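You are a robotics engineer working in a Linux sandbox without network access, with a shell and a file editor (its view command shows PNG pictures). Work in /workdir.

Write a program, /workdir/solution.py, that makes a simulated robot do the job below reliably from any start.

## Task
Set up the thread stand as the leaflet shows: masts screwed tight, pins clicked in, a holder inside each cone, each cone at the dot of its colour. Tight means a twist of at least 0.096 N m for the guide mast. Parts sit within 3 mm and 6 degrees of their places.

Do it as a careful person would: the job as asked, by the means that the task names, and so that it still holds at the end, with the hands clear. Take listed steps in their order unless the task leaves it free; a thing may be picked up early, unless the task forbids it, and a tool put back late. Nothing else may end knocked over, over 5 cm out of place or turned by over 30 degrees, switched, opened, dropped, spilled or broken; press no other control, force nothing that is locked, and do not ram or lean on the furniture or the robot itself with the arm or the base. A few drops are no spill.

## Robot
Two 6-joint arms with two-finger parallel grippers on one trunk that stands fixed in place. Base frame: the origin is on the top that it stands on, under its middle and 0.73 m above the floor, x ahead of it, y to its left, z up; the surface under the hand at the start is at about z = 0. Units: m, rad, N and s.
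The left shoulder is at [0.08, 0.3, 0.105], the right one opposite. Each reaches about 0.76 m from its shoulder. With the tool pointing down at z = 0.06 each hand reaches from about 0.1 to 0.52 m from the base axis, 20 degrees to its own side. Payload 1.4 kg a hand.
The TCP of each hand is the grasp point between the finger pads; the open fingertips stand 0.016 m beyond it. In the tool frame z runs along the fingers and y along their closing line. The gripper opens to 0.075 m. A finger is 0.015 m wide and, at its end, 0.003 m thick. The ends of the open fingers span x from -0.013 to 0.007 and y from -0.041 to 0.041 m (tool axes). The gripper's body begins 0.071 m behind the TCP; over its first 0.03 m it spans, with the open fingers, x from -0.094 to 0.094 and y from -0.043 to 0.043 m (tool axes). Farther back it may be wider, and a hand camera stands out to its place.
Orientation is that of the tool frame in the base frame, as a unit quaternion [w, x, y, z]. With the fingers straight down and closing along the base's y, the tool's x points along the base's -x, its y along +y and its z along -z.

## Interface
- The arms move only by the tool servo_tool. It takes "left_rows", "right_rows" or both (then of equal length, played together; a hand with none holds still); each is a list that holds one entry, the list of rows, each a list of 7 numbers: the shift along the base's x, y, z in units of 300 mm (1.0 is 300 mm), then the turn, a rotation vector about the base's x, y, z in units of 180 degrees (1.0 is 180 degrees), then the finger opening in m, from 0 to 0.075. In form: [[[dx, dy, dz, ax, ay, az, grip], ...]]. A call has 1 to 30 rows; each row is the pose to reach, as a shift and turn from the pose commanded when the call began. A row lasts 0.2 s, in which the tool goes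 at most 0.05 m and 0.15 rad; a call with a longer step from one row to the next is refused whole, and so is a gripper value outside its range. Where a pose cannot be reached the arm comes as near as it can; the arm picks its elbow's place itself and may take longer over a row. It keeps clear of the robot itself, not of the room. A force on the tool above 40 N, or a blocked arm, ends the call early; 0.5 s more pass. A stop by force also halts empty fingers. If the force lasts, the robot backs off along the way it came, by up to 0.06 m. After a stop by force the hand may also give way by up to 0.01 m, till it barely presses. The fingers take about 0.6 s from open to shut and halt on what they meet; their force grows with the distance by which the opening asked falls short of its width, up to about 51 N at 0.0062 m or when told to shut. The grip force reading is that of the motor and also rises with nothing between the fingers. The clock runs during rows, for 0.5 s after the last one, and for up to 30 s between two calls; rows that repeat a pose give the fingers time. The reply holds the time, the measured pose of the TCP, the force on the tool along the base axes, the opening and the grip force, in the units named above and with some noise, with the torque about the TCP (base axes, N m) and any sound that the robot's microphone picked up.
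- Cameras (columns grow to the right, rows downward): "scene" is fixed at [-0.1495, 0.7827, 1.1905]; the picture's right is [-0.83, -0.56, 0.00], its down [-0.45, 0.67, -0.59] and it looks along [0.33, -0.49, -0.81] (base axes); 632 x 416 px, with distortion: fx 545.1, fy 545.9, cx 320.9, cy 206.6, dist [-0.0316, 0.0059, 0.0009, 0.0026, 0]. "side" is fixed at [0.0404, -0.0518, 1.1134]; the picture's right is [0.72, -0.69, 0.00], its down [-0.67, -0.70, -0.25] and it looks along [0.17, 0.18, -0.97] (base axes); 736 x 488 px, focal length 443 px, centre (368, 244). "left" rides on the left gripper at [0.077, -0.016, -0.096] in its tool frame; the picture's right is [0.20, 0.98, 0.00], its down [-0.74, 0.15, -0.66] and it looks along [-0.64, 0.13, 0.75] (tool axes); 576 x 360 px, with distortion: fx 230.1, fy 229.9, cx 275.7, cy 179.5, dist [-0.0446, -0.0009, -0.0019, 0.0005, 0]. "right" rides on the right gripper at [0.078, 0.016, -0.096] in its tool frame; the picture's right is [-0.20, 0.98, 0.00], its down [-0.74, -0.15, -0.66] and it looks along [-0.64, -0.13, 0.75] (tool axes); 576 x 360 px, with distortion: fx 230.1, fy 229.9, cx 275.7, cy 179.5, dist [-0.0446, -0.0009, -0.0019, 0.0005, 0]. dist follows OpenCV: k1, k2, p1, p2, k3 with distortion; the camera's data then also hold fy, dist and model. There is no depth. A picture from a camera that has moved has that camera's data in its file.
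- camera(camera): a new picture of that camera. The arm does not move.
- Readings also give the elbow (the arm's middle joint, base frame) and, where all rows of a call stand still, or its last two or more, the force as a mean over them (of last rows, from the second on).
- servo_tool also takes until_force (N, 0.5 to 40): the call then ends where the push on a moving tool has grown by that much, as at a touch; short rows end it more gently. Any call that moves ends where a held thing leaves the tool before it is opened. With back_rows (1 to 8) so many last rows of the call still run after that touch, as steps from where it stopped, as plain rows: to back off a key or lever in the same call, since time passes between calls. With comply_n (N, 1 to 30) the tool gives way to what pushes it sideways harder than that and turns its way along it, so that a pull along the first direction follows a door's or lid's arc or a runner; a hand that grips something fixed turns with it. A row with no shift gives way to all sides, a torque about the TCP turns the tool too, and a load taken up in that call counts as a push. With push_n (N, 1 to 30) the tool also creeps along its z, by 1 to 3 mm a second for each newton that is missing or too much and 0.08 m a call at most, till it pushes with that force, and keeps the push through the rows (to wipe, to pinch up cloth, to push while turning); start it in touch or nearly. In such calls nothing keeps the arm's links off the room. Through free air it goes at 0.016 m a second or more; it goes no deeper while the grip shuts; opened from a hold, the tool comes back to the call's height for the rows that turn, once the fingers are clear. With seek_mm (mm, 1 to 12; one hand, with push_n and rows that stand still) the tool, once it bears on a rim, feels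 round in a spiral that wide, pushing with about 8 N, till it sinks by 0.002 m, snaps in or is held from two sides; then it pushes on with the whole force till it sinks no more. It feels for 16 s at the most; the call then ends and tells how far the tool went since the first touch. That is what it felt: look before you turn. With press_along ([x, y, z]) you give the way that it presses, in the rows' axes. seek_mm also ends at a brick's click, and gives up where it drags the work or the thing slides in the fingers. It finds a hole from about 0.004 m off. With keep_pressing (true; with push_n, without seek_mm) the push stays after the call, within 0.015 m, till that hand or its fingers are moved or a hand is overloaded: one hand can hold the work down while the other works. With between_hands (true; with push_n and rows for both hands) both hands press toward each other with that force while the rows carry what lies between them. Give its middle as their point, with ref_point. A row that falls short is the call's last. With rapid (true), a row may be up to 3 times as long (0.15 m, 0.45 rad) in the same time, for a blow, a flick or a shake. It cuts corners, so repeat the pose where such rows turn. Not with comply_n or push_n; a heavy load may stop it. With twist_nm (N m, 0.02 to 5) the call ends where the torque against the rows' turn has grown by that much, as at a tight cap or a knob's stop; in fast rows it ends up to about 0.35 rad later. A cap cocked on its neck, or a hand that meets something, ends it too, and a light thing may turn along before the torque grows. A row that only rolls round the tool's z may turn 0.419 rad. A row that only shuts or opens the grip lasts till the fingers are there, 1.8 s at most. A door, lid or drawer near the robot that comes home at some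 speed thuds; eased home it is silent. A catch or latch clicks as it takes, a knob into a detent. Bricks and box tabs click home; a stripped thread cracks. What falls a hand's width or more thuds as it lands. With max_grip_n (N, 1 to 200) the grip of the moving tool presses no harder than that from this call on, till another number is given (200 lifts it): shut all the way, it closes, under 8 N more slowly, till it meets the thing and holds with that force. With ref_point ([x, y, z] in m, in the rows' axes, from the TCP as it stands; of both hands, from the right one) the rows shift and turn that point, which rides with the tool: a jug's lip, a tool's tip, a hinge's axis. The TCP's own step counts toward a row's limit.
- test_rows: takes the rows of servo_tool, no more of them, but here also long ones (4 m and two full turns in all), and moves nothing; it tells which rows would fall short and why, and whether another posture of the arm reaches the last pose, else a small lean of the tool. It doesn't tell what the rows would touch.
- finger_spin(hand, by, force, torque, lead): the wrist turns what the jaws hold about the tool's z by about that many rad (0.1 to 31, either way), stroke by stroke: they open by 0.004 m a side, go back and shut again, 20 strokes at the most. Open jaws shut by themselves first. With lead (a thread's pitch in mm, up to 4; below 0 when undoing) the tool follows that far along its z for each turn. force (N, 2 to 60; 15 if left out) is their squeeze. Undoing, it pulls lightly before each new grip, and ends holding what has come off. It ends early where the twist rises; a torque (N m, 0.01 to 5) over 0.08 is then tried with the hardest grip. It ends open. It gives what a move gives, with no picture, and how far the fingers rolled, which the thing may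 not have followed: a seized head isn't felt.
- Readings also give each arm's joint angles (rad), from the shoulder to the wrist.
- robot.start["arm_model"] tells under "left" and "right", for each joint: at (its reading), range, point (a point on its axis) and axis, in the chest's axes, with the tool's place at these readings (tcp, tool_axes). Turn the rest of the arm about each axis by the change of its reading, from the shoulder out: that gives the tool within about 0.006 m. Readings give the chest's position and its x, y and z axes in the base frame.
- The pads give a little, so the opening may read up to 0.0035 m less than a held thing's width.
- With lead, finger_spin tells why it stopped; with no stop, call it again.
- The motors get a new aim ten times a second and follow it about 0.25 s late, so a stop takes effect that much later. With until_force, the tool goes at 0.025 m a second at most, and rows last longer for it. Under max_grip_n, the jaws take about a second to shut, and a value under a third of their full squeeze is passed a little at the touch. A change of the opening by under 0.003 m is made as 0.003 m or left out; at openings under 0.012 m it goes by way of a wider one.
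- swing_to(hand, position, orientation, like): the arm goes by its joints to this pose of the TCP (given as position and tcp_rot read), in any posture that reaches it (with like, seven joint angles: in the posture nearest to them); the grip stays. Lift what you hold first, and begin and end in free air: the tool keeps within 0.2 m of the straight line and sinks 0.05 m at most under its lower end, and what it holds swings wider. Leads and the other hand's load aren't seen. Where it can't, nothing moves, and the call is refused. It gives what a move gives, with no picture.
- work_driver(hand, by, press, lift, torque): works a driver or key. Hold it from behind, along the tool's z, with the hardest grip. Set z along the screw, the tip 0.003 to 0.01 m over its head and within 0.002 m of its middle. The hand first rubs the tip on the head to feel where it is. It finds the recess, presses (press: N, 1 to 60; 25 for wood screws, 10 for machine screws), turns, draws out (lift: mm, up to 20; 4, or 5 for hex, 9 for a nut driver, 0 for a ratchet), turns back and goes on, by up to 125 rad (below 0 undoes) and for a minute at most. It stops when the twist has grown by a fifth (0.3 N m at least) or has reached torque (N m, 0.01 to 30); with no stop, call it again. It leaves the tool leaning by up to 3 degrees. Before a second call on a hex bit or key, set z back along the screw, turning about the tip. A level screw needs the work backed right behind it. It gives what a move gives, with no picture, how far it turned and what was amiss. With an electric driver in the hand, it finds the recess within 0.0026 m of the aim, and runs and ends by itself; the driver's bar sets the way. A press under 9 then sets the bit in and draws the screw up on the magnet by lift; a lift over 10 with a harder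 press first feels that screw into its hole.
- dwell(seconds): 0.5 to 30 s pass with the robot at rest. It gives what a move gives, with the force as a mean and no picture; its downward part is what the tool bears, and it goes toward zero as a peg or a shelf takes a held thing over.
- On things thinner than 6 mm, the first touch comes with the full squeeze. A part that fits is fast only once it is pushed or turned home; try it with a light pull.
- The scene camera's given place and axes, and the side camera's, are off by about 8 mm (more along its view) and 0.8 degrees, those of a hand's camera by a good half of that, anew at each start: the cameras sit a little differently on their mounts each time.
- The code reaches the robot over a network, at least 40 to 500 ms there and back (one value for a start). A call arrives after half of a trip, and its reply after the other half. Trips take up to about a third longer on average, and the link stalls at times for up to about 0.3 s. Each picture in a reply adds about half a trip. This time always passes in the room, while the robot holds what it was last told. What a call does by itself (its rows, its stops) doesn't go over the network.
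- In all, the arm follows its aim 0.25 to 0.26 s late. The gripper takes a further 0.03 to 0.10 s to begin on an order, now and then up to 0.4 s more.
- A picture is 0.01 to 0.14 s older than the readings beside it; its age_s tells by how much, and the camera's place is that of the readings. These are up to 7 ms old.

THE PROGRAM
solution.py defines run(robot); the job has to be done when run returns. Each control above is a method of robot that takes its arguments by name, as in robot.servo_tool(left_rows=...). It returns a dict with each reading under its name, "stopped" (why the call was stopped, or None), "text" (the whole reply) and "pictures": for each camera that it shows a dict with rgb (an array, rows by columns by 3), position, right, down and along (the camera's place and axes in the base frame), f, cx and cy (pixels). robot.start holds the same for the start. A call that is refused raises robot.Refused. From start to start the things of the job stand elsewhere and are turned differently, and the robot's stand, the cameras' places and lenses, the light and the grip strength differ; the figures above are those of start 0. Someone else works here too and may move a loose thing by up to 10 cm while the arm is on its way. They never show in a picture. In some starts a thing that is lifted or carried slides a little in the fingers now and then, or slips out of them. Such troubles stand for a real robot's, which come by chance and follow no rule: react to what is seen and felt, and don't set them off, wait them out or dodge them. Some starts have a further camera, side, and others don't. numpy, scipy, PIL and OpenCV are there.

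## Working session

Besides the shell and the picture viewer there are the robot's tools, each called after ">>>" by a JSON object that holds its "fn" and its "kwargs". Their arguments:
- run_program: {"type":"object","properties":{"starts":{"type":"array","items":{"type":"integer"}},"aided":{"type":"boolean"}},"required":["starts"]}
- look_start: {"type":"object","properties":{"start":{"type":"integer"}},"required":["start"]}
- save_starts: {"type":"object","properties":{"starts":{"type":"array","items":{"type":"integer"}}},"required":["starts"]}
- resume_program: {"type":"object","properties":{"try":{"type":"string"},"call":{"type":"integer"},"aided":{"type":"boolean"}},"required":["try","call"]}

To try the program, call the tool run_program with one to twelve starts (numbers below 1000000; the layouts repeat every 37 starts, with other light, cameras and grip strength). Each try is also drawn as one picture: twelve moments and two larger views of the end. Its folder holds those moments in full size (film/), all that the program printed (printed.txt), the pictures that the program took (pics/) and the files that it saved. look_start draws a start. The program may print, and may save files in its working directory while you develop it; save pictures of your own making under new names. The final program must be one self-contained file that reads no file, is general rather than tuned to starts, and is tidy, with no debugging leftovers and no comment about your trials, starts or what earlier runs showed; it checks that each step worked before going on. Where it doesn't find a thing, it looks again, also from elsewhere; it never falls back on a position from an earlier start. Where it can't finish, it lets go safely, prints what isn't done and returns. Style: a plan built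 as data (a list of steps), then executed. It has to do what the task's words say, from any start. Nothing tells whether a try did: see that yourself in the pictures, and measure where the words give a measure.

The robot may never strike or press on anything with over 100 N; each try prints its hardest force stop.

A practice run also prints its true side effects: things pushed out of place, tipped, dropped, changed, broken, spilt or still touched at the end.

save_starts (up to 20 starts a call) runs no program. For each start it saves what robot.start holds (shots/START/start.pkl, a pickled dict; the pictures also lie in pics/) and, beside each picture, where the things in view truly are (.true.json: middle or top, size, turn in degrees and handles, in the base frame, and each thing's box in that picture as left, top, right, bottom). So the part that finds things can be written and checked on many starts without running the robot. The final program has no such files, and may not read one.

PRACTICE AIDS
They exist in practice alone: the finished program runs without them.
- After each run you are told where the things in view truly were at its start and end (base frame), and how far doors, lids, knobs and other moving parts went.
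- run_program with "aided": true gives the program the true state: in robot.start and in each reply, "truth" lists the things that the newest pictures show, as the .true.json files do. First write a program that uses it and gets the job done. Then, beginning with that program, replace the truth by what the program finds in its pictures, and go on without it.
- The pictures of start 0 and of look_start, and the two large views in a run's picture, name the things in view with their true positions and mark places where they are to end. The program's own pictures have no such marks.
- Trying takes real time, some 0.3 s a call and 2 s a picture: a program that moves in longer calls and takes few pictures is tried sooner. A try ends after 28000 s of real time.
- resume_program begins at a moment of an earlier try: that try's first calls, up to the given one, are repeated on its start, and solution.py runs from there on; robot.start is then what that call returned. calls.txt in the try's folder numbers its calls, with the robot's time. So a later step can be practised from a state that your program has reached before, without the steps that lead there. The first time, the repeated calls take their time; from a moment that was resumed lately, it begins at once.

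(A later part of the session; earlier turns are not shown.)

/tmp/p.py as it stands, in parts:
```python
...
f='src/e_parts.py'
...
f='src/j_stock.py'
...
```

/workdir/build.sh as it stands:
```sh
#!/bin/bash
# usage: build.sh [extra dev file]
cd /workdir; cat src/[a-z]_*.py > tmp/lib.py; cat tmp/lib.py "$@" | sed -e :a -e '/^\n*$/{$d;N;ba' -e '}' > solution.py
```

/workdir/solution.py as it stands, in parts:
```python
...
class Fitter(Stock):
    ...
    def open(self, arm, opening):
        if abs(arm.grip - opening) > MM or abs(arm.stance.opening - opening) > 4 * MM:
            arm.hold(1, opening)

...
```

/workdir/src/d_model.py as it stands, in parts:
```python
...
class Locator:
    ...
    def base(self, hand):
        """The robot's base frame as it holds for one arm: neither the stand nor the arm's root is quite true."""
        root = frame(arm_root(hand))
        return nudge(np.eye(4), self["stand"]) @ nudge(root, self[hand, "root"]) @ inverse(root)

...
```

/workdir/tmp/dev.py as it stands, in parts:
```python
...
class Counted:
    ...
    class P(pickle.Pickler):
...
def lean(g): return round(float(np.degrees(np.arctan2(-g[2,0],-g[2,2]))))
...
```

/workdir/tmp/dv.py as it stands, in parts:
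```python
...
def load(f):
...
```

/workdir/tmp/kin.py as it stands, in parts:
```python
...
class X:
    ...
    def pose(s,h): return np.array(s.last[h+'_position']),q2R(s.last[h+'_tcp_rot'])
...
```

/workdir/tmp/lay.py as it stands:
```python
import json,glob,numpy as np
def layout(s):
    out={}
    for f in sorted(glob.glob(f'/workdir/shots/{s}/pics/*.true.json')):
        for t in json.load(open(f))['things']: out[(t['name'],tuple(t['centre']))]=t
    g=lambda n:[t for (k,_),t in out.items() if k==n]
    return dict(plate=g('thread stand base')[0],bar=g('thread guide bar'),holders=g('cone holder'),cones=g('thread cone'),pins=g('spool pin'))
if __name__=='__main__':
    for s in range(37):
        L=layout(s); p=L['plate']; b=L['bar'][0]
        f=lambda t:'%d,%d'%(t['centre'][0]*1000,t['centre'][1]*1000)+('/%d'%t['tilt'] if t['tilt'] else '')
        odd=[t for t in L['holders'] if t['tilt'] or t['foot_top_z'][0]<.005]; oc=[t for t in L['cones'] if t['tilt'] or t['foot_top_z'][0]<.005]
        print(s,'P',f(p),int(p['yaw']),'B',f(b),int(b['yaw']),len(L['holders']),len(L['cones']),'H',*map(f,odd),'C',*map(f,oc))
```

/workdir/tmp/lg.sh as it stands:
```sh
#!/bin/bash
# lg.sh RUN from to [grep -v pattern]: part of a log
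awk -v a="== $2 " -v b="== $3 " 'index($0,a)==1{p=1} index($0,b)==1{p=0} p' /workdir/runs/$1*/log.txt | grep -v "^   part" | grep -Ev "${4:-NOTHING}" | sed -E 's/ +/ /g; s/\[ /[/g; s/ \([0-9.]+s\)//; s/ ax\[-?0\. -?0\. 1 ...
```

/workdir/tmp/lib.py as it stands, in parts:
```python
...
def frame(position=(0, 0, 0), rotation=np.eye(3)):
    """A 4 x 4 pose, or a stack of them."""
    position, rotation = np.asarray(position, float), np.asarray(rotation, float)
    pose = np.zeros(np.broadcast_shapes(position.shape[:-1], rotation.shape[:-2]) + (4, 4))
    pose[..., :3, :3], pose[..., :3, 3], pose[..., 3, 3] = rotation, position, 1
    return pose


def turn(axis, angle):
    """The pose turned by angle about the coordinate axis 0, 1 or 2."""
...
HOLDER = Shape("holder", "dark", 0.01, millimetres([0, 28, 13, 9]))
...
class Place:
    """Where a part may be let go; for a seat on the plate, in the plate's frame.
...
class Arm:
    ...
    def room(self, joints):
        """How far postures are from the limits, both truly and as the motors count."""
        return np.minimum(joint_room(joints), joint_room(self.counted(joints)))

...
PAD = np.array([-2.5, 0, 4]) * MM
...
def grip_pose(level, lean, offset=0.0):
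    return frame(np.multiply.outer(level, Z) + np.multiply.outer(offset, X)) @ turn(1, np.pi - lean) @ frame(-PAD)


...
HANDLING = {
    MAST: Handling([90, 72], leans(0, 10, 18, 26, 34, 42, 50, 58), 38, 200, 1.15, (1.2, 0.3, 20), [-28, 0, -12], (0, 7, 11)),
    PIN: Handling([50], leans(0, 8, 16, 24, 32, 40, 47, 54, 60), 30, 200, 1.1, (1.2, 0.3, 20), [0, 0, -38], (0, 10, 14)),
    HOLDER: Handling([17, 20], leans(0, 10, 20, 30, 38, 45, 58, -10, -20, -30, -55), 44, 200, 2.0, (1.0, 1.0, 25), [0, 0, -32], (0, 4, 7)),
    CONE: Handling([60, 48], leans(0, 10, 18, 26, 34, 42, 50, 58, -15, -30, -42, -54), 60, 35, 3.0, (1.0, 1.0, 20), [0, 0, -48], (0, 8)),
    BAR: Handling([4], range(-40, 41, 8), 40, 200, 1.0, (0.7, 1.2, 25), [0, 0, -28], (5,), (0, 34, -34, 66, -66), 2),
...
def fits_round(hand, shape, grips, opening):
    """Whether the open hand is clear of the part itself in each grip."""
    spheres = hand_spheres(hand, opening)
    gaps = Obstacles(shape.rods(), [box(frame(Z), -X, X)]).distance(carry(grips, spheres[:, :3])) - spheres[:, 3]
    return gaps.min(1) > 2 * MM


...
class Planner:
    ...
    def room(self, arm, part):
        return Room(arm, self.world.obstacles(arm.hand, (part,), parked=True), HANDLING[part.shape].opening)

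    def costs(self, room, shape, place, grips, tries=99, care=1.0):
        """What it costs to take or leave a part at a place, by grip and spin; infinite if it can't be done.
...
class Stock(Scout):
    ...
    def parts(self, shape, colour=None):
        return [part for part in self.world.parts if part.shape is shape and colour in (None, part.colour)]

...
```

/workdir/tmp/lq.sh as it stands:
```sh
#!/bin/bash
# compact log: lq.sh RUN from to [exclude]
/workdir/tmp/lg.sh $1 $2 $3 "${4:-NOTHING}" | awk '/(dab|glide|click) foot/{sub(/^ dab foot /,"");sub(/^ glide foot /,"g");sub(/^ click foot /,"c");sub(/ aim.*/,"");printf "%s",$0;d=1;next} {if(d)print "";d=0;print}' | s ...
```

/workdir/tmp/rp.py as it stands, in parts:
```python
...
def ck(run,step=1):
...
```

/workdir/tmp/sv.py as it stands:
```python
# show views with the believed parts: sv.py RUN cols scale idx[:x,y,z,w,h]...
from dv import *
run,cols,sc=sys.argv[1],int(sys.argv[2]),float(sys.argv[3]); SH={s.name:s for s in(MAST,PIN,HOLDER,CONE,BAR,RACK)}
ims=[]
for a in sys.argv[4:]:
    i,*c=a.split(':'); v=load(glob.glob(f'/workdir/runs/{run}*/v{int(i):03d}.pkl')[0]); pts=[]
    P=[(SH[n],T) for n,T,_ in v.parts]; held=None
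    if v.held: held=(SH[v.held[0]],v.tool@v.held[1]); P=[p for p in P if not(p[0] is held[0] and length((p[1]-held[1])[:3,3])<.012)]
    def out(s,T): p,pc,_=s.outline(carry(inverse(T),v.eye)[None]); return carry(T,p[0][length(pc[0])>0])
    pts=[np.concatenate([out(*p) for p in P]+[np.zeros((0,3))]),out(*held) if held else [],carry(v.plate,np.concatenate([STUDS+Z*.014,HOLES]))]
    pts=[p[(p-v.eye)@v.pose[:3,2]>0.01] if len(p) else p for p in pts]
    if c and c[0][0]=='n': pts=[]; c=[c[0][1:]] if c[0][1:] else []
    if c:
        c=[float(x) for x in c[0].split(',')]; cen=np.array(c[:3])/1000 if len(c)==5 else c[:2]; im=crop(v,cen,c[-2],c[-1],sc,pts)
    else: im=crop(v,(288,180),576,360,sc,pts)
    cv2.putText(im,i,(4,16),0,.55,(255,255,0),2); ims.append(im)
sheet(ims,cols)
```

```bash
cd /workdir && grep -n '^==\|!!!' runs/036_start120/log.txt | cut -c1-200; grep -n '   part' runs/036_start120/log.txt | head -22 | cut -c1-150; python tmp/lay.py | sed -n '1,37p' | grep -E '^(9|15|28|30|0|2) '
```

```text
1:== 0 find the base plate and the parts call 0 t0 real 0 cpu 0 mem 95
65:== 1 screw a mast tight (1 of 2) call 63 t216 real 237 cpu 33 mem 265
124:== 2 screw a mast tight (2 of 2) call 145 t422 real 599 cpu 36 mem 265
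184:== 3 click a pin in (1 of 5) call 227 t622 real 895 cpu 39 mem 265
216:== 4 click a pin in (2 of 5) call 257 t678 real 995 cpu 41 mem 265
247:== 5 click a pin in (3 of 5) call 288 t739 real 1107 cpu 42 mem 265
276:== 6 click a pin in (4 of 5) call 312 t780 real 1187 cpu 43 mem 265
306:== 7 click a pin in (5 of 5) call 338 t824 real 1271 cpu 45 mem 265
335:== 8 put a holder on its pin (1 of 5) call 364 t868 real 1358 cpu 46 mem 265
346:!!! put a holder on its pin (1 of 5): something is no longer where it was
361:!!! put a holder on its pin (1 of 5): something is no longer where it was
374:!!! put a holder on its pin (1 of 5): no grasp reaches the holder
381:!!! put a holder on its pin (1 of 5): no grasp reaches the holder
419:!!! put a holder on its pin (1 of 5): the holder does not find its seat
468:!!! put a holder on its pin (1 of 5): the holder does not find its seat
525:== 9 put a holder on its pin (2 of 5) call 516 t1225 real 1756 cpu 62 mem 276
566:!!! put a holder on its pin (2 of 5): the holder does not find its seat
613:== 10 put a holder on its pin (3 of 5) call 587 t1390 real 1954 cpu 68 mem 276
620:!!! put a holder on its pin (3 of 5): no grasp reaches the holder
627:!!! put a holder on its pin (3 of 5): no grasp reaches the holder
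662:== 11 put a holder on its pin (4 of 5) call 625 t1477 real 2032 cpu 74 mem 276
670:!!! put a holder on its pin (4 of 5): no grasp reaches the holder
677:!!! put a holder on its pin (4 of 5): no grasp reaches the holder
712:== 12 put a holder on its pin (5 of 5) call 660 t1551 real 2107 cpu 79 mem 276
719:!!! put a holder on its pin (5 of 5): no grasp reaches the holder
726:!!! put a holder on its pin (5 of 5): no grasp reaches the holder
733:!!! put a holder on its pin (5 of 5): no grasp reaches the holder
740:!!! put a holder on its pin (5 of 5): no grasp reaches the holder
747:!!! put a holder on its pin (5 of 5): no grasp reaches the holder
754:!!! put a holder on its pin (5 of 5): no grasp reaches the holder
761:!!! put a holder on its pin (5 of 5): no grasp reaches the holder
768:!!! put a holder on its pin (5 of 5): no grasp reaches the holder
769:== 13 put a cone at its dot (1 of 5) call 692 t1634 real 2175 cpu 93 mem 276
770:!!! put a cone at its dot (1 of 5): what the cone goes on is not in its place
771:!!! put a cone at its dot (1 of 5): what the cone goes on is not in its place
772:!!! put a cone at its dot (1 of 5): what the cone goes on is not in its place
773:!!! put a cone at its dot (1 of 5): what the cone goes on is not in its place
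774:!!! put a cone at its dot (1 of 5): what the cone goes on is not in its place
775:!!! put a cone at its dot (1 of 5): what the cone goes on is not in its place
776:!!! put a cone at its dot (1 of 5): what the cone goes on is not in its place
777:!!! put a cone at its dot (1 of 5): what the cone goes on is not in its place
778:== 14 put a cone at its dot (2 of 5) call 692 t1634 real 2175 cpu 93 mem 276
813:== 15 put a cone at its dot (3 of 5) call 722 t1693 real 2234 cpu 96 mem 276
831:!!! put a cone at its dot (3 of 5): the cone has slipped out of the fingers
877:== 16 put a cone at its dot (4 of 5) call 775 t1799 real 2337 cpu 102 mem 281
914:== 17 put a cone at its dot (5 of 5) call 805 t1863 real 2403 cpu 104 mem 281
950:== 18 put the guide bar on the masts (1 of 1) call 832 t1916 real 2476 cpu 106 mem 281
985:== 19 look the stand over call 860 t1962 real 2528 cpu 108 mem 281
989:== 20 take the hands clear call 866 t1979 real 2540 cpu 109 mem 281
990:== end call 868 t1987 real 2546
1010:!!! undone ['put a holder on its pin (5 of 5)', 'put a cone at its dot (1 of 5)'] calls 868 real 2546
46:   part guide bar[349.3  74.9  16.2] ax[  0.   0. 100.] s0.80
47:   part rack of pins[ 365.3 -242.6    9. ] ax[  0.   0. 100.] hue36 s0.59
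48:   part pin[ 359.5 -332.5    9. ] ax[  0.   0. 100.] s0.55
49:   part pin[ 362.4 -287.5    9. ] ax[  0.   0. 100.] s0.55
50:   part pin[ 365.3 -242.6    9. ] ax[  0.   0. 100.] s0.55
51:   part pin[ 368.2 -197.7    9. ] ax[  0.   0. 100.] s0.55
52:   part pin[ 371.1 -152.8    9. ] ax[  0.   0. 100.] s0.55
53:   part cone[304.2 427.4   9. ] ax[  0.   0. 100.] hue-85 s0.86
54:   part cone[387.5 464.2   9. ] ax[  0.   0. 100.] hue1 s0.67
55:   part cone[203.3 374.3   9. ] ax[  0.   0. 100.] hue-143 s0.82
56:   part cone[122.6 454.5   5.1] ax[-21.   1.  98.] hue139 s0.71
57:   part cone[400.7 375.    9. ] ax[  0.   0. 100.] hue53 s0.74
58:   part holder[ 155.2 -262.4    9. ] ax[  0.   0. 100.] s0.69
59:   part holder[ 181.7 -332.6    9. ] ax[  0.   0. 100.] s0.65
60:   part holder[ 258.9 -259.3    9. ] ax[  0.   0. 100.] s0.65
61:   part holder[ 283.6 -179.2    9. ] ax[  0.   0. 100.] s0.63
62:   part holder[  88.6 -193.8    0. ] ax[  0.   0. 100.] s1.00
63:   part mast[415.  142.2   9. ] ax[  0.   0. 100.] s0.74
64:   part mast[409.2   2.3   9. ] ax[  0.   0. 100.] s0.70
991:   part guide bar[232.7  60.1 162. ] ax[  0.   0. 100.] s1.00
992:   part rack of pins[ 365.3 -242.6    9. ] ax[  0.   0. 100.] hue36 s0.59
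993:   part pin[175.9 -74.7  15. ] ax[  0.   0. 100.] s0.55
0 P 240,40 -90 B 360,40 -90 5 5 H 121,-381/24 C 530,403/95
2 P 290,90 -90 B 410,90 -90 5 5 H 140,-121 68,-164 172,-336/25 C
9 P 201,67 -89 B 358,85 -90 5 5 H 104,-190/96 C 112,458/15
15 P 280,19 -88 B 400,23 -88 5 5 H 156,-229/96 C 190,512/95
28 P 298,79 -90 B 418,79 -90 5 5 H 56,-135 133,-155 170,-323/96 C
30 P 290,-110 -90 B 410,-110 -90 5 5 H 158,-351/96 50,-497 C 255,401/95
```

```bash
cd /workdir && tmp/lq.sh 036_start120 8 10 'release|settle|place_for|inspect c' | cut -c1-420 | head -150
```

```text
== 8 put a holder on its pin (1 of 5) call 364 t868 real 1358 cpu 46 mem 265
 first_leg -> right lean 38 at [0. 0. 20.] skew 0.00 to [181.6 197.5 27. ] goal
 [364 t868] inspect holder[283.6 -179.2 9. ] s0.63
 v54 r t876 [240 -239 227] plate 44/44 mat 168/169 
 refind -> True holder[283.6 -176.8 9. ] s0.63
 inspect -> 1 holder[283.6 -176.8 9. ] s1.00
 first_leg -> right lean 38 at [0. 0. 20.] skew 0.00 to [181.6 197.5 27. ] goal
 [366 t876] pick right holder[283.6 -176.8 9. ] s1.00
 v55 r t882 [228 -318 83] plate 107/211 mat 126/155 
 watch -> holder[283.1 -175.8 9. ] s1.00
 v56 r t884 [233 -299 57] plate 79/186 mat 73/99 
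!!! put a holder on its pin (1 of 5): something is no longer where it was
 [372 t886] inspect holder[283.4 -175.8 9. ] s0.00
 v57 r t892 [194 -144 204] plate 0/0 mat 175/193 
 refind -> True holder[283.9 -178.2 9. ] s0.00
 inspect -> 1 holder[283.9 -178.2 9. ] s1.00
 first_leg -> left lean 38 at [0. 0. 20.] skew 0.00 to [181.7 197.5 27. ] goal
 [374 t892] inspect holder[283.9 -178.2 9. ] s1.00
 v58 l t906 [278 -95 214] plate 4/4 mat 163/170 
 refind -> True holder[282.7 -179.3 9. ] s1.00
 inspect -> 1 holder[282.7 -179.3 9. ] s1.00
 first_leg -> left lean 38 at [0. 0. 20.] skew 0.00 to [181.7 197.4 27. ] goal
 [378 t906] pick left holder[282.7 -179.3 9. ] s1.00
 v59 l t913 [307 -40 84] plate 8/10 mat 136/172 
 watch -> holder[283. -179.6 9. ] s1.00
 v60 l t915 [303 -61 63] plate 9/10 mat 103/132 
!!! put a holder on its pin (1 of 5): something is no longer where it was
 [384 t917] inspect holder[88.6 -193.8 0. ] s0.00
 v61 l t924 [41 -164 202] plate 35/47 mat 144/157 
 refind -> True holder[100.2 -193.3 13. ] ax[-99. -1. -14.] s0.00
 v62 l t929 [127 -28 165] plate 4/4 mat 111/122 
 refind -> True holder[100.3 -193.2 13. ] ax[-99. -3. -14.] s0.00
 inspect -> 2 holder[100.3 -193.2 13. ] ax[-99. -3. -14.] s1.00
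 [388 t929] inspect holder[100.3 -193.2 13. ] ax[-99. -3. -14.] s1.00
 v63 l t933 [90 -129 220] plate 0/0 mat 118/124 
 refind -> True holder[99.4 -193.5 13. ] ax[-99. -2. -14.] s1.00
 v64 l t938 [173 -22 161] plate 22/22 mat 154/169 
 refind -> True holder[100.1 -193.7 13. ] ax[-99. -0. -14.] s1.00
 inspect -> 2 holder[100.1 -193.7 13. ] ax[-99. -0. -14.] s1.00
!!! put a holder on its pin (1 of 5): no grasp reaches the holder
 [392 t938] inspect holder[100.1 -193.7 13. ] ax[-99. -0. -14.] s1.00
 v65 l t942 [137 -40 161] plate 0/0 mat 110/116 
 refind -> False holder[100.1 -193.7 13. ] ax[-99. -0. -14.] s1.00
 v66 r t958 [13 -231 216] plate 172/196 mat 153/170 
 refind -> True holder[100.5 -192. 13. ] ax[-99. -7. -14.] s1.00
 inspect -> 2 holder[100.5 -192. 13. ] ax[-99. -7. -14.] s1.00
!!! put a holder on its pin (1 of 5): no grasp reaches the holder
 first_leg -> left lean 45 at [0. 0. 20.] skew 0.00 to [181.3 197.5 27. ] goal
 [398 t958] inspect holder[155.2 -262.4 9. ] s0.69
 v67 l t973 [152 -157 209] plate 1/1 mat 145/149 
 refind -> True holder[155.7 -262.2 9. ] s0.69
 inspect -> 1 holder[155.7 -262.2 9. ] s1.00
 first_leg -> left lean 45 at [0. 0. 20.] skew 0.00 to [181.3 197.5 27. ] goal
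 [402 t973] pick left holder[155.7 -262.2 9. ] s1.00
 v68 l t980 [250 -148 64] plate 0/0 mat 87/96 
 watch -> holder[155.8 -262.1 9. ] s1.00
 v69 l t982 [235 -167 47] plate 0/0 mat 65/78 
 watch -> holder[156.1 -262.2 9. ] s1.00
 close -> w 22.9 of 20.3
 pick -> foot[14.5 0. 19.8] ax[-70.7 -0. -70.7] w22.9
 [411 t989] put left
 [413 t998] regard foot[14.5 0. 19.8] ax[-70.7 -0. -70.7] w22.9
 v70 l t998 [64 159 136] plate 54/66 mat 151/246 
 truth: held believed [-13.6 135.3 84.4] holder[-11. 136. 87.]t0 pin[-11. 136. 22.]t0
 regard -> foot[12.5 -0.1 16.7] ax[-74.9 0.3 -66.3] w22.9
[-11.8 135. 58.6][-11.7 135.3 63.9][-7.2 135.5 57. ][-10.1 135.5 56.7][-10.9 135.6 56.5][-13. 135.3 56.5][-11.9 138.4 56.7]
 [423 t1025] regard foot[12.5 -0.1 16.7] ax[-74.9 0.3 -66.3] w22.9
 v71 l t1025 [65 159 120] plate 51/61 mat 147/243 
 truth: held believed [-12. 137.8 82.5] holder[-10. 138. 82.]t5 pin[-10. 135. 22.]t4
 regard -> foot[12. -0.1 16.8] ax[-74.7 0.3 -66.5] w22.9
[-15.5 137.1 59.7][-12.2 135.3 62.8][-10.4 135.5 56.7][-11.5 136.3 56.6][-13.2 135.9 56.7][-14.2 135.2 56.6]
!!! put a holder on its pin (1 of 5): the holder does not find its seat
 [433 t1050] put left
 [435 t1058] regard foot[12. -0.1 16.8] ax[-74.7 0.3 -66.5] w22.9
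 v72 l t1058 [287 80 48] plate 37/52 mat 65/98 
 truth: held believed [110.1 -102.2 7.5] holder[109. -104. 6.]t3
 regard -> foot[13. 0.2 17.5] ax[-75.1 1.1 -66. ] w22.9
g[110.3 -102. -11.1]g[110.4 -102.2 -15.7]g[110.8 -102.7 -17.2]
 put -> off [0.6 0.1 0.8] 0.1 0.8] [0.1 0.2 0.1]
 first_leg -> left lean 10 at [-0. 0. 20.] skew 0.00 to [181.4 197.6 27. ] goal
 [442 t1066] inspect holder[299. -43.6 9. ] s1.00
 v73 l t1069 [226 43 198] plate 17/17 mat 214/231 
 refind -> True holder[299.5 -45.8 9. ] s1.00
 inspect -> 1 holder[299.5 -45.8 9. ] s1.00
 first_leg -> left lean 10 at [0. 0. 20.] skew 0.00 to [181.5 197.6 27. ] goal
 [444 t1069] pick left holder[299.5 -45.8 9. ] s1.00
 v74 l t1073 [223 16 144] plate 35/36 mat 183/197 
 watch -> holder[299.9 -45.8 9. ] s1.00
 v75 l t1075 [227 11 111] plate 30/31 mat 129/135 
 watch -> holder[300.2 -45.8 9. ] s1.00
 close -> w 22.7 of 20.3
 pick -> foot[2.3 0. 23.8] ax[-18.2 0. -98.3] w22.7
 [450 t1078] put left
 [451 t1083] regard foot[2.3 0. 23.8] ax[-18.2 0. -98.3] w22.7
 v76 l t1083 [239 271 199] plate 107/150 mat 136/144 
 truth: held believed [-12.6 137.7 83.8] holder[-12. 138. 84.]t0 pin[-10. 135. 22.]t3
 regard -> foot[2.5 0.3 24. ] ax[-19.1 -1.3 -98.2] w22.7
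[-11.3 135.1 60.5][-12.1 136.4 61.5][-11.1 135.5 55.4][-13.7 136. 56.1][-11.5 138. 55.9][-13.1 133.8 55.7][-8.9 137.2 55.7]
 [461 t1111] regard foot[2.5 0.3 24. ] ax[-19.1 -1.3 -98.2] w22.7
 v77 l t1111 [244 272 196] plate 117/145 mat 140/144 
 truth: held believed [-8.6 138.6 81.8] holder[-8. 139. 82.]t1 pin[-10. 135. 22.]t3
 regard -> foot[2.4 0.3 24. ] ax[-18.9 -1.3 -98.2] w22.7
[-11.9 136.3 61.8][-11.2 135.4 60.9][-11.7 135.4 55.9][-15.5 133.9 56.1][-10.2 139.5 56.3][-13.9 138.2 56.1]
!!! put a holder on its pin (1 of 5): the holder does not find its seat
 [470 t1134] put left
 [471 t1141] regard foot[2.4 0.3 24. ] ax[-18.9 -1.3 -98.2] w22.7
 v78 l t1141 [204 130 123] plate 62/62 mat 190/212 
 truth: held believed [97.9 33.3 8. ] holder[98. 33. 8.]t1
 regard -> foot[2.2 0.3 24.1] ax[-18.1 -1.2 -98.3] w22.7
g[97.3 32.1 -10.2]g[97.8 32. -14. ]g[97.7 32.5 -18.2]
 put -> off [0.8 0.2 -0.2] -0.2] [-0.1 0.1 0.1]
 first_leg -> left lean -10 at [0. 0. 20.] skew 0.00 to [181.6 197.7 27. ] goal
 [478 t1149] inspect holder[288.9 91.8 9. ] s1.00
 v79 l t1154 [260 60 229] plate 2/3 mat 222/229 
 refind -> True holder[289.4 92.9 9. ] s1.00
 inspect -> 1 holder[289.4 92.9 9. ] s1.00
 first_leg -> left lean -10 at [0. 0. 20.] skew 0.00 to [181.6 197.7 27. ] goal
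 [480 t1154] pick left holder[289.4 92.9 9. ] s1.00
 v80 l t1157 [274 43 168] plate 86/117 mat 88/89 
 watch -> holder[289.5 93.1 9. ] s1.00
 v81 l t1159 [272 38 136] plate 75/112 mat 65/65 
 watch -> holder[289.3 93.2 9. ] s1.00
 close -> w 23.1 of 20.3
 pick -> foot[-5.7 0. 21.9] ax[17.9 -0. -98.4] w23.1
 [487 t1164] put left
 [489 t1172] regard foot[-5.7 0. 21.9] ax[17.9 -0. -98.4] w23.1
 v82 l t1172 [173 257 224] plate 59/67 mat 176/180 
 truth: held believed [-11.5 138. 83.1] holder[-11. 140. 83.]t0 pin[-10. 135. 22.]t3
 regard -> foot[-4.6 -0. 22.5] ax[18.3 0.2 -98.3] w23.1
[-12.4 135.4 59. ][-11.7 135.1 61.2][-11.5 136.8 55.3][-11.6 135.3 55.1][-12.3 134.2 55.3][-12.7 138.4 55.2][-14.4 136.1 55.3]
 [499 t1199] regard foot[-4.6 -0. 22.5] ax[18.3 0.2 -98.3] w23.1
 v83 l t1199 [169 255 225] plate 58/75 mat 180/187 
 truth: held believed [-14.9 136.9 84.6] holder[-14. 137. 85.]t0 pin[-10. 137. 22.]t3
 regard -> foot[-4.8 -0. 22.5] ax[18.6 0.4 -98.2] w23.1
[-12.5 135.7 59.9][-11.6 135.2 61.3][-10. 137.6 50.4]g[-9.6 137.8 46.2]g[-9.4 137.7 42.6]g[-10. 137.4 32.1]g[-10.9 136.7 24.5]g[-11.4 136.3 14. ]g[-11.7 135.8 4.9]g[-11.1 135.3 -0.4]g[-10.9 135.2 -0.5]
 put -> off [1. -0.8 -0.5] -0.5] [-0.3 0.1 0.1]
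 v84 l t1225 [171 248 186] plate 44/64 mat 126/132 
== 9 put a holder on its pin (2 of 5) call 516 t1225 real 1756 cpu 62 mem 276
 first_leg -> right lean 20 at [0. -0. 20.] skew 0.00 to [180. 129.5 27. ] goal
 [516 t1225] inspect holder[283.1 -180.1 9. ] s1.00
 v85 r t1240 [180 -242 191] plate 0/0 mat 204/226 
 refind -> True holder[284.3 -176.8 9. ] s1.00
 inspect -> 1 holder[284.3 -176.8 9. ] s1.00
 first_leg -> right lean 20 at [0. -0. 20.] skew 0.00 to [180. 129.5 27. ] goal
 [520 t1240] pick right holder[284.3 -176.8 9. ] s1.00
 v86 r t1245 [167 -227 128] plate 51/67 mat 168/210 
 watch -> holder[284.4 -176.8 9. ] s1.00
 v87 r t1247 [176 -221 98] plate 31/35 mat 129/164 
 watch -> holder[284.6 -177.5 9. ] s1.00
 close -> w 23.3 of 20.3
```

```bash
cd /workdir && cat tmp/rp.py | head -40; sed -n 1,140p src/e_parts.py
```

```text
# replay the filter: rp.py RUN n [lines]
from dv import *
import lib
class Stub:
    def __init__(s,*a,**k): pass
def ck(run,step=1):
    class U(pickle.Unpickler):
        def find_class(s,m,n):
            if hasattr(lib,n) and not m.startswith(('numpy','builtins','copyreg','_codecs')): return getattr(lib,n)
            return super().find_class(m,n)
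        def persistent_load(s,k):
            if k=='robot': return None
            if isinstance(k,tuple) and k[0]=='cls': return getattr(lib,k[1])
            if isinstance(k,tuple):
                v=View.__new__(View); v.__dict__.update(k[1]); v.depth=v.depth.astype(np.float32); v.white=k[2]; return v
            return IDS[k]
    IDS={sh.name:sh for sh in(MAST,PIN,HOLDER,CONE,BAR,RACK)}; IDS.update({f'{sh.name}{i}':p for sh in SEATS for i,p in enumerate(SEATS[sh])})
    j=U(open(glob.glob(f'/workdir/runs/{run}*/ck{step:02d}_*.pkl')[0],'rb')).load()[0]; lo=j.locator
    for h in HANDS:
        if (h,'root') not in lo.at:
            n=len(lo.state); lo.at[h,'root']=slice(n,n+6); lo.state=np.r_[lo.state,np.zeros(6)]; c=np.zeros((n+6,n+6)); c[:n,:n]=lo.cover; c[n:,n:]=np.eye(6)*1e-8; lo.cover=c
    for a in j.arms.values(): a.__dict__.setdefault('mishaps',[])
    return j
SH={s.name:s for s in(MAST,PIN,HOLDER,CONE,BAR,RACK)}
def replay(run,n,each=None):
    old=ck(run).eyes; e=Eyes.__new__(Eyes); e.__dict__.update(old.__dict__); e.locator=Locator(old.locator.mounts); e.dot_colours=None; e.whites={}
    out=[]
    for i,f in enumerate(sorted(glob.glob(f'/workdir/runs/{run}*/v*.pkl'))[:n]):
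        v=load(f); v.was=v.pose; v.white=np.percentile(v.raw[::4, ::4].reshape(-1, 3), 95, axis=0); v.st=Stance(**v.stance)
        held=[carry(v.held[1],h) for h in SH[v.held[0]].hulls()] if v.held else []
        ok=e.take_in(v,v.hand,v.st,np.zeros((0,4)),held)
        if ok: out.append(v)
        if i in(13,17) and e.locator.mat is not None: e.locator.centre_mat(out)
        if each: each(i,v,e)
    return e,out
if __name__=='__main__':
    T=[]
    def each(i,v,e): T.append(f'{i}{v.hand[0]} {v.plate_met}/{v.plate_seen} {v.mat_met}/{v.mat_seen}')
    e,V=replay(sys.argv[1],int(sys.argv[2]),each); print(' | '.join(T)); lo=e.locator
    for k in lo.at: print(k,lo[k]*1000)
# ---------------------------------------------------------------- the parts
# A part's frame lies in its foot, z along its axis. The bar lies along its x.

def beads(start, end, radius, pitch=None):
    """Spheres along a line: x, y, z and radius."""
    start, end = np.asarray(start, float), np.asarray(end, float)
    count = int(np.ceil(length(end - start) / (pitch or 1.3 * radius))) + 1
    return np.c_[np.linspace(start, end, count), np.full(count, radius)]


def rod_beads(rods):
    """Rods are rows of two ends and two radii."""
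    return np.concatenate([beads(rod[:3], rod[3:6], (rod[6] + rod[7]) / 2) for rod in np.asarray(rods)])


@dataclass(eq=False)
class Shape:
    """A round part as a stack of frusta: lower z, upper z, lower radius, upper radius.

    drawn: the frusta whose outline shows in a picture, if not the same.
    finish: "dark", "white", "coloured" or "shiny".
    covered: the end, -1 or 1, whose face is hidden by something else, the rim of which lies rim farther out.
    """
    name: str
    finish: str
    mass: float
    frusta: np.ndarray
    drawn: np.ndarray = None
    covered: int = 0
    rim: float = 0.0

    @property
    def height(self):
        return self.frusta[:, 1].max()

    @property
    def middle(self):
        return Z * self.height / 2

    def radius(self, z):
        return np.interp(z, self.frusta[:, :2].ravel(), self.frusta[:, 2:].ravel())

    def level_of(self, width):
        """How far from its foot a tapered part has this width."""
        return np.interp(-width / 2, -self.frusta[:, 2:].ravel(), self.frusta[:, :2].ravel())

    def rods(self):
        return np.array([[0, 0, low, 0, 0, high, wide, narrow] for low, high, wide, narrow in self.frusta])

    def hulls(self):
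        return [np.r_[circle(12) * wide + Z * low, circle(12) * narrow + Z * high] for low, high, wide, narrow in self.frusta]

    def core(self):
        """Points well inside the part, toward its ends."""
        return np.outer([0.3, 0.55, 0.8] if self.finish == "shiny" else [0.2, 0.7], Z * self.height)

    def outline(self, eyes):
        """For eyes in the part's frame: runs of three points on the outline, each point with
        the piece of line that it stands for and a direction that leads out of the part."""
        toward, away, level = np.arctan2(eyes[:, 1:2], eyes[:, :1]), length(eyes[:, None, :2]), eyes[:, 2:]
        pieces = []
        for low, high, wide, narrow in self.frusta if self.drawn is None else self.drawn:
            slope = (narrow - wide) / (high - low)
            half = np.arccos(np.clip((wide + slope * (level - low)) / away, -1, 1))
            count = 3 * int(np.ceil((high - low) / 0.022))
            z = (low + (np.arange(count) + 0.5) / count * (high - low))[:, None]
            for side in (-1, 1):
                out = radial(toward + side * half)
                pieces.append((out * (wide + slope * (z - low)) + z * Z, (out * slope + Z) * (high - low) / count, out))
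            count = 6 if wide > 8 * MM else 3
            for z, radius, way in ((low, wide, -1), (high, narrow, 1)):
                beyond = (level - z) * way > 0
                capped, z = beyond & (way != self.covered), (z + way * self.rim * beyond * (way == self.covered))[..., None]
                arc = np.where(capped, np.pi - half, half)
                out = radial(toward + np.pi * capped + arc * (2 * np.arange(count) + 1 - count) / count)
                along = np.cross(Z, out) * radius * 2 * arc[..., None] / count
                pieces.append((out * radius + z * Z, along, out * (way * slope if way == self.covered else 1) + way * Z))
        return [np.concatenate(column, 1) for column in zip(*(np.broadcast_arrays(*piece) for piece in pieces))]


class BoxShape(Shape):
    """A flat box that lies along its x."""

    def __init__(self, name, finish, mass, size):
        self.half = np.array(size) * MM / 2
        super().__init__(name, finish, mass, np.array([[0, 2 * self.half[2], self.half[1], self.half[1]]]))

    def rods(self):
        return np.array([[*(self.half * [-1, 0, 1]), *(self.half * [1, 0, 1]), self.half[1], self.half[1]]])

    def core(self):
        return self.half * lattice([-0.9, -0.45, 0.45, 0.9], [0], [1.5])

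    def hulls(self):
        return [box_corners(self.half * [low, -1, 0], self.half * [low + 0.25, 1, 2]) for low in np.arange(-1, 1, 0.25)]

    def outline(self, eyes):
        pieces = []
        for along, count in enumerate((24, 3)):
            steps = (2 * np.arange(count)[:, None] + 1 - count) / count * np.eye(3)[along]
            for side, level in itertools.product((-1, 1), repeat=2):
                faces = np.array([np.eye(3)[1 - along] * side, Z * level])
                facing = (eyes - self.middle) @ faces.T > abs(faces) @ self.half
                shows = (facing[:, 0] != facing[:, 1])[:, None, None]
                piece = np.eye(3)[along] * 2 * self.half / count * (1, 5)[along]
                pieces.append(((steps + faces.sum(0)) * self.half + self.middle, piece * shows, faces.sum(0)))
        return [np.concatenate(column, 1) for column in zip(*(np.broadcast_arrays(*piece) for piece in pieces))]


class Rings(Shape):
    """Circles in the top of a part, lighter than what is round them or, with way -1, darker."""

    def __init__(self, middles, radius, way):
        super().__init__("rings", "white", 0, np.zeros((1, 4)))
        ring = np.tile(circle(12), (len(middles), 1))
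        self.lines = np.repeat(middles, 12, 0) + ring * radius, np.cross(Z, ring) * radius * np.pi / 6, ring * way

    def outline(self, eyes):
        points, pieces, outward = (np.broadcast_to(column, (len(eyes), *column.shape)) for column in self.lines)
        return points, pieces * (eyes[:, None, 2:] > points[..., 2:]), outward


def millimetres(*rows):
    return np.array(rows) * MM


MAST = Shape("mast", "shiny", 0.08, millimetres([0, 16, 8.5, 8.5], [16, 135, 7.5, 7.5], [135, 150, 3, 3]),
             millimetres([0, 135, 7.6, 7.5], [135, 150, 3, 3]))
PIN = Shape("pin", "shiny", 0.025, millimetres([0, 60, 4, 4], [60, 68, 4, 2.2]), millimetres([0, 66, 3.9, 3.9]))
RODS = (MAST, PIN)
HOLDER = Shape("holder", "dark", 0.01, millimetres([0, 28, 13, 9]))
CONE = Shape("cone", "coloured", 0.06, millimetres([0, 73, 24, 17], [73, 85, 10.5, 10]), millimetres([6.5, 74.5, 23, 16.5]), -1, 4.5 * MM)
BAR = BoxShape("guide bar", "dark", 0.06, (330, 16, 8))
COLLAR = Shape("collar", "shiny", 0, millimetres([0, 16, 8.3, 8.3]), covered=1)
PLUG = Shape("plug", "dark", 0, millimetres([0, 12, 3.6, 3.7]), covered=1)
BORE, EYELETS = Rings([Z * HOLDER.height], 4.4 * MM, -1), Rings(np.outer(STATIONS, X) + Z * BAR.height, 4.9 * MM, 1)
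# What shows best of a part that the hand holds.
TELLTALES = {MAST: (COLLAR,), PIN: (PLUG,), HOLDER: (HOLDER, BORE), CONE: (CONE,), BAR: (EYELETS,)}
RACK = BoxShape("rack of pins", "coloured", 0.05, (214, 32, 12))
RACK_HOLES = np.outer(np.arange(-2, 3), X * 0.045)
```

```bash
cd /workdir && ./build.sh tmp/dev.py && cd tmp && cat > a_.py <<'E'
from rp import *
import time
j=ck('036_start120',11); P=j.planner
part=[p for p in j.parts(HOLDER) if p.lying][0]; print(part.foot*1000,part.axis, j.locator.base('right')[:3,3]*1000, j.locator.base('left')[:3,3]*1000)
shape=HOLDER; h=HANDLING[shape]; rng=np.random.default_rng(0)
for name,sk in (('side',rng.normal(0,.6,3000)),('end',np.pi/2+rng.normal(0,.2,3000))):
    n=len(sk); level,lean,shallow=rng.uniform([.3,-np.pi,0],[.75,np.pi,.009],(n,3)).T
    if name=='end': level=level*0+.5; lean=lean*0+np.pi/2*rng.choice([-1,1],n)
    grips=grip_pose(level*shape.height,lean)@frame(PAD)@turn(2,sk)@frame(-PAD-np.outer(shallow,Z))
    ok=fits_round('left',shape,grips,h.opening); print(name,ok.sum()); ok=np.flatnonzero(ok)[:600]
    for a in j.arms.values():
        t=time.time(); c=P.costs(P.room(a,part),shape,Place(part.pose,0),grips[ok],8,0.7); f=np.isfinite(c.min(1)); print(a.hand,f.sum(),round(time.time()-t,1))
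        for i in np.argsort(c.min(1))[:min(4,f.sum())]: print('   ',round(c[i].min(),2),np.degrees([lean[ok][i],sk[ok][i]]).round(),round(shallow[ok][i]*1000,1),(part.pose@h.spins[c[i].argmin()]@grips[ok][i])[:3,2].round(2))
E
python a_.py
```

```text
[ 101.  -192.4   13. ] [-1.  -0.1 -0.1] [-13.4   2.2  -0.8] [-12.1   2.5  -3.3]
side 2777
left 0 0.2
right 0 0.3
end 3000
left 0 0.2
right 0 0.4
```

```bash
cd /workdir/tmp && python sv.py 036_start120 3 3 61:n88,-195,10,130,110 62:n88,-195,10,130,110 63:n88,-195,10,130,110 64:n88,-195,10,130,110 65:n88,-195,10,130,110 66:n88,-195,10,130,110 >/dev/null; cat k5.py | head -40
```

```text
from k4 import *
from scipy.optimize import minimize
def prep(L,G_):
    P=[];U=[]
    for h,q,g in L:
        F,G=groups(h,q,G_ or g); m=np.array([1,-HANDS[h],1]); P.append(np.concatenate([p for k,(p,r) in G.items() if k!='L2'])*m); U.append(F[1:3,:3,3]*m)
    return np.array(P),np.array(U),np.concatenate([r for k,(p,r) in G.items() if k!='L2'])
def segb(p,a,b):
    t=np.clip(dot(p-a,b-a)/dot(b-a,b-a),0,1); return length(p-a-t[...,None]*(b-a))
r=arm_root('right')
def dist(x,P,U,R):
    cy=lambda p,rr,h,m:np.hypot(np.maximum(length(p[...,:2])-rr,0),np.maximum(p[...,2]-h,0))-m
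    a,b=U[:,None,0],U[:,None,1]
    D=[cy(P,x[0],x[1],0),cy(P,x[2],x[3],0),segb(P,Z*.1,np.array([-.162,0,.555]))-x[4],length(np.maximum(abs(P-r*[1,1,0])-x[5:8],0)),cy(P-r*[1,1,0],x[8],x[9],0),segb(P,a,b)-x[10]]
    return np.stack([(d-R).min(1) for d in D],1)
for G_ in (.075,None):
    A=prep(C[::1],G_); Bb=prep([(h,b,g) for h,a,b,g,s in B],G_)
    def loss(x):
        x=x/1000; return (np.log1p(np.exp(-dist(x,*A).min(1)/.002)).sum()+3*np.log1p(np.exp(dist(x,*Bb).min(1)/.002)).sum())
    o=minimize(loss,[48,50,30,115,20,45,110,45,55,130,40],method='L-BFGS-B',options=dict(maxiter=25,eps=.3)); x=o.x/1000
    a,b=dist(x,*A),dist(x,*Bb); print(G_,o.x,o.fun,'clear',np.percentile(a.min(1),[0,1,5,10])*1000,'blocked',np.percentile(b.min(1),[50,75,90,97,100])*1000,np.bincount(b.argmin(1)))
```

View /workdir/tmp/m.png

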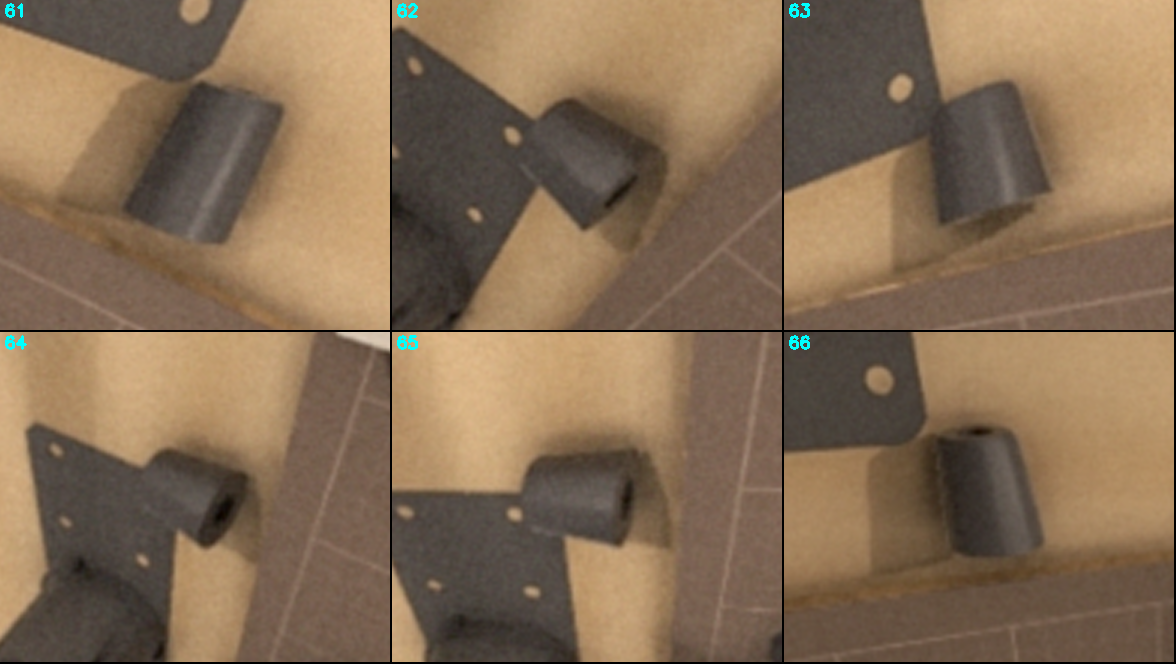

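```bash
cd /workdir/tmp && cat k4.py | head -40; ls ../runs/026*; grep -n "test_rows" -B14 -A14 ../runs/026*/solution.py | tail -60
```

```text
from k1 import *
import collections
def cyl(p,r,h): return np.hypot(np.maximum(length(p[:,:2])-r,0),np.maximum(p[:,2]-h,0))
def feats2(h,q,g):
    F,G=groups(h,q,g); r=arm_root(h); f={}
    for k,(p,rr) in G.items():
        for n,d in (('foot',cyl(p,.048,.05)-rr),('neck',cyl(p,.035,.115)-rr),('boom',seg(p,Z*.1,np.array([-.162,0,.555]))-rr-.02),('root',seg(p,r*[1,1,0],r)-rr-.04),('plate',length(np.maximum(abs(p-r*[1,1,0])-[.038,.102,.02],0))-rr),('upper',seg(p,F[1,:3,3],F[2,:3,3])-rr-.03)):
            if n=='upper' and k=='L2': continue
            i=d.argmin(); f[n,k]=d[i]
    return f
if __name__=='__main__':
  for G_ in (None,.075):
    keys=list(feats2(*C[0])); A=np.array([list(feats2(h,q,G_ or g).values()) for h,q,g in C]); Bm=np.array([list(feats2(h,b,G_ or g).values()) for h,a,b,g,s in B])
    th=np.minimum(np.percentile(A,1.,0),.06); ex=(Bm-th).min(1); print('G',G_,'blocked excess',np.percentile(ex,[10,25,50,75,90,100])*1000,'clear refused',((A-th).min(1)<0).mean())
    print({k:round(t*1000) for k,t in zip(keys,th) if t<.06})
    for i in np.argsort(-ex)[:14]:
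        h,a,b,g,s=B[i]; F=links(h,b); print(h[0],forward(h,b)[:3,3]*1000,b*57.3,g,s,*['%s %s %.0f'%(*keys[k],Bm[i,k]*1000) for k in np.argsort(Bm[i])[:3]])
calls.txt
film
film.png
pics
printed.txt
probe.pkl
solution.py
1285-        while n<N:
1286-            if rng.random()<.5: p=np.array([rng.uniform(-.08,.14),rng.uniform(-.16,0.02)*sg,rng.uniform(0.01,.14)])
1287-            else:
1288-                a=rng.uniform(-2.3,2.3); r=rng.uniform(.03,.16); p=arm_root(h)*[1,1,0]+[r*np.cos(a),r*np.sin(a),rng.uniform(.005,.12)]
1289-            away=p-arm_root(h); az=np.arctan2(away[1],away[0])
1290-            T=moved(turn(2,az)@turn(0,rng.uniform(-.6,.6))@turn(1,-rng.uniform(-.7,.7))@turn(2,rng.uniform(-2,2))@turn(1,np.pi),p)
1291-            q=posture(h,T)
1292-            if joint_room(q)<.05: continue
1293-            v=moved(T,np.array([np.cos(az),np.sin(az),0])*(.12 if length(away[:2])<.17 else -0.0)+Z*.03)
1294-            if length(p[:2])<.17: v=moved(T,unit(np.r_[.06,-.3*sg,0]-p*[1,1,0])*.03+X*.13)
1295-            qv=posture(h,v)
1296-            if joint_room(qv)<.05: continue
1297-            q0=posture(h,T0); Q=np.r_[np.linspace(q0,qv,9)[1:],np.linspace(qv,q,23)[1:]]; g=rng.choice([.02,.045,.075])
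1298-            rows=np.c_[twist(T0,forward(h,Q))/([.3]*3+[np.pi]*3),np.full(len(Q),g)]
1299:            try: t=robot.test_rows(**{h+'_rows':[rows.tolist()]})['text']
1300-            except robot.Refused as e: t='REFUSED '+str(e)
1301-            out.append((h,Q,g,t)); n+=1
1302-    pickle.dump(out,open('probe.pkl','wb')); print(len(out))
```

```bash
cd /workdir/tmp && python - <<'E'
import pickle,glob,collections,re
P=pickle.load(open(glob.glob('/workdir/runs/026*/probe.pkl')[0],'rb'))
print(len(P)); c=collections.Counter(re.sub(r'[-\d.]+','N',t)[:260] for h,Q,g,t in P)
for k,n in c.most_common(6): print(n,k)
print([t for h,Q,g,t in P if 'itself' in t][0][:600])
E
cat k1.py | head -30; sed -n 1275,1285p ../runs/026*/solution.py; cat ../src/b_kin.py | head -50
```

```text
500
160 every row is in reach
13 right hand would fall short: row N, N, N, N, N, N, N, N, N, N, N, N, N, N, N, N, N, N, N, N, N, N, N (row N: the arm would meet the robot's body; short by N m and N rad; no clear posture reaches the last pose from here)
11 right hand would fall short: row N, N, N, N (row N: the arm would meet the robot's body; short by N m and N rad; no clear posture reaches the last pose from here; it does with the tool turned by [N, N, N] rad about the base axes)
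11 right hand would fall short: row N, N, N, N, N, N, N, N, N, N, N, N, N, N, N, N, N (row N: the arm would meet the robot's body; short by N m and N rad; no clear posture reaches the last pose from here)
11 right hand would fall short: row N, N, N, N, N, N (row N: the arm would meet the robot's body; short by N m and N rad; no clear posture reaches the last pose from here)
10 right hand would fall short: row N, N, N, N, N, N, N, N, N, N, N, N (row N: the arm would meet the robot's body; short by N m and N rad; no clear posture reaches the last pose from here)
from dv import *
import re
o=pickle.load(open('/workdir/runs/026_start12/probe.pkl','rb'))
def groups(h,q,g):
    F=links(h,q); fin=FINGER_SPHERES+[0,g/2,0,0]; lens=np.array([0.086,-0.018*HANDS[h],-0.11])
    S={'fin':np.r_[fin,fin*[1,-1,1,1]],'palm':PALM_SPHERES[:12],'mot':PALM_SPHERES[12:],'lens':np.array([[*lens,.022]]),'stalk':beads([-0.01,0,-0.125],lens+[-0.02,0,-0.008],0.014,0.02)}
    out={k:(carry(F[6],s[:,:3]),s[:,3]) for k,s in S.items()}
    for l,a,b,r in LINK_RODS[1:]: s=beads(a,b,r); out['L%d'%l]=(carry(F[l],s[:,:3]),s[:,3])
    return F,out
def seg(p,a,b):
    t=np.clip(dot(p-a,b-a)/dot(b-a,b-a),0,1); return length(p-a-t[:,None]*(b-a))
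def feats(h,q,g):
    F,G=groups(h,q,g); r=arm_root(h); f={}
    for k,(p,rr) in G.items():
        for n,d in (('pole',length(p[:,:2])-rr),('root',seg(p,r*[1,1,0],r)-rr),('plate',length(np.maximum(abs(p-r*[1,1,0])-[.038,.102,.02],0))-rr),('upper',seg(p,F[1,:3,3],F[2,:3,3])-rr),('fore',seg(p,F[2,:3,3],F[3,:3,3])-rr)):
            if n in('upper',) and k=='L2' or n=='fore' and k[0]=='L': continue
            i=d.argmin(); f[n,k]=(d[i],p[i])
    return f
B=[];C=[]
for h,Q,g,t in o:
    m=re.search(r'\(row (\d+): the arm would meet.*?short by ([\d.]+) m',t)
    if m:
        i=int(m[1])-1
        if i>=8: B.append((h,Q[i-1],Q[i],g,float(m[2]))); C+= [(h,q,g) for q in Q[max(0,i-3):i]]
    elif 'every' in t: C+=[(h,q,g) for q in Q[-6::2]]
if __name__=='__main__':
    print(len(B),len(C))
    FC=[feats(*c) for c in C]; keys=list(FC[0])
    lo={k:np.sort([f[k][0] for f in FC]) for k in keys}
    for k in keys: print(k,lo[k][[0,2,5,10,20]]*1000)
        print(' peck',k,o*1000,p[:3,3]*1000,p[:2,2]*57.3,a.reply[h+'_ft_force'][2],words(a.reply))
        if p[2,3]<mouth-sunk: return True
        bias[:2]-=.5*(p[:2,3]-o); odds*=1-.9/(1+(length(grid-p[:2,3])/capture)**6)
def prep(x,h,inh,goal,tag):
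    a=x.arm[h]; p=inverse(goal())@a.tool@inh; r=a.reply; print(tag,p[:3,3]*1000,p[:2,2]*57.3,r[h+'_ft_force'],r['stopped'],words(r)); return p
import re
def run(robot):
    rng=np.random.default_rng(0); out=[]
    for h,N in (('right',420),('left',80)):
        T0=read_pose(robot.start,h); sg=-HANDS[h]; n=0
        while n<N:
# ---------------------------------------------------------------- kinematics
# Joints, the same for both arms: yaw, shoulder, elbow, wrist pitch, wrist tilt, roll.

UPPER_ARM, FOREARM, WRIST = 0.264, np.array([0.245, 0, 0.06]), 0.074
SHOULDER_OUT = 0.02
FLANGE = turn(1, np.pi) @ frame([0.044, 0, 0.1662])
LOWEST = np.array([-2.5, -1.53, 0.035, -1.536, -1.53, -2.059])
HIGHEST = np.array([2.5, 2.05, 3.05, 1.536, 1.53, 2.059])
JOINT_AXES = (2, 1, 1, 1, 0, 2)


def arm_root(hand):
    return np.array([0.06, 0.3 * HANDS[hand], 0.105])


def links(hand, q):
    """The frames behind the six joints and the tool's frame, for a stack of postures."""
    q = np.asarray(q, float) - [0, 0, np.pi / 2, np.pi / 2, 0, 0]
    steps = (arm_root(hand), X * SHOULDER_OUT, Z * UPPER_ARM, FOREARM, -Z * WRIST, 0 * Z)
    pose, frames = np.eye(4), []
    for joint, (step, axis) in enumerate(zip(steps, JOINT_AXES)):
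        link = turn(axis, q[..., joint])
        link[..., :3, 3] = step
        pose = pose @ link
        frames.append(pose)
    return np.stack(frames + [pose @ FLANGE], -3)


def forward(hand, q):
    return links(hand, q)[..., 6, :, :]


def posture(hand, tool):
    """The elbow-up joint angles for tool poses; NaN where they are too far away."""
    flange = tool @ inverse(FLANGE)
    wrist = flange[..., :3, 3] - arm_root(hand)
    yaw = np.arctan2(wrist[..., 1], wrist[..., 0])
    m = turn(2, -yaw) @ flange
    tilt = -np.arcsin(np.clip(m[..., 1, 2], -1, 1))
    pitch = np.arctan2(m[..., 0, 2], m[..., 2, 2])
    roll = np.arctan2(m[..., 1, 0], m[..., 1, 1])
    out = length(wrist[..., :2]) - SHOULDER_OUT + WRIST * np.sin(pitch)
    up = wrist[..., 2] + WRIST * np.cos(pitch)
    fore = length(FOREARM)
    with np.errstate(invalid="ignore"):
        bend = np.arccos((out ** 2 + up ** 2 - UPPER_ARM ** 2 - fore ** 2) / (2 * UPPER_ARM * fore))
    shoulder = np.arctan2(out, up) - np.arctan2(fore * np.sin(bend), UPPER_ARM + fore * np.cos(bend))
    elbow = bend + np.arctan2(FOREARM[2], FOREARM[0])
    return np.stack([yaw, shoulder, elbow, pitch + np.pi - shoulder - elbow, tilt, roll], -1)
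Traceback (most recent call last):
  File "<stdin>", line 5, in <module>
IndexError: list index out of range
```

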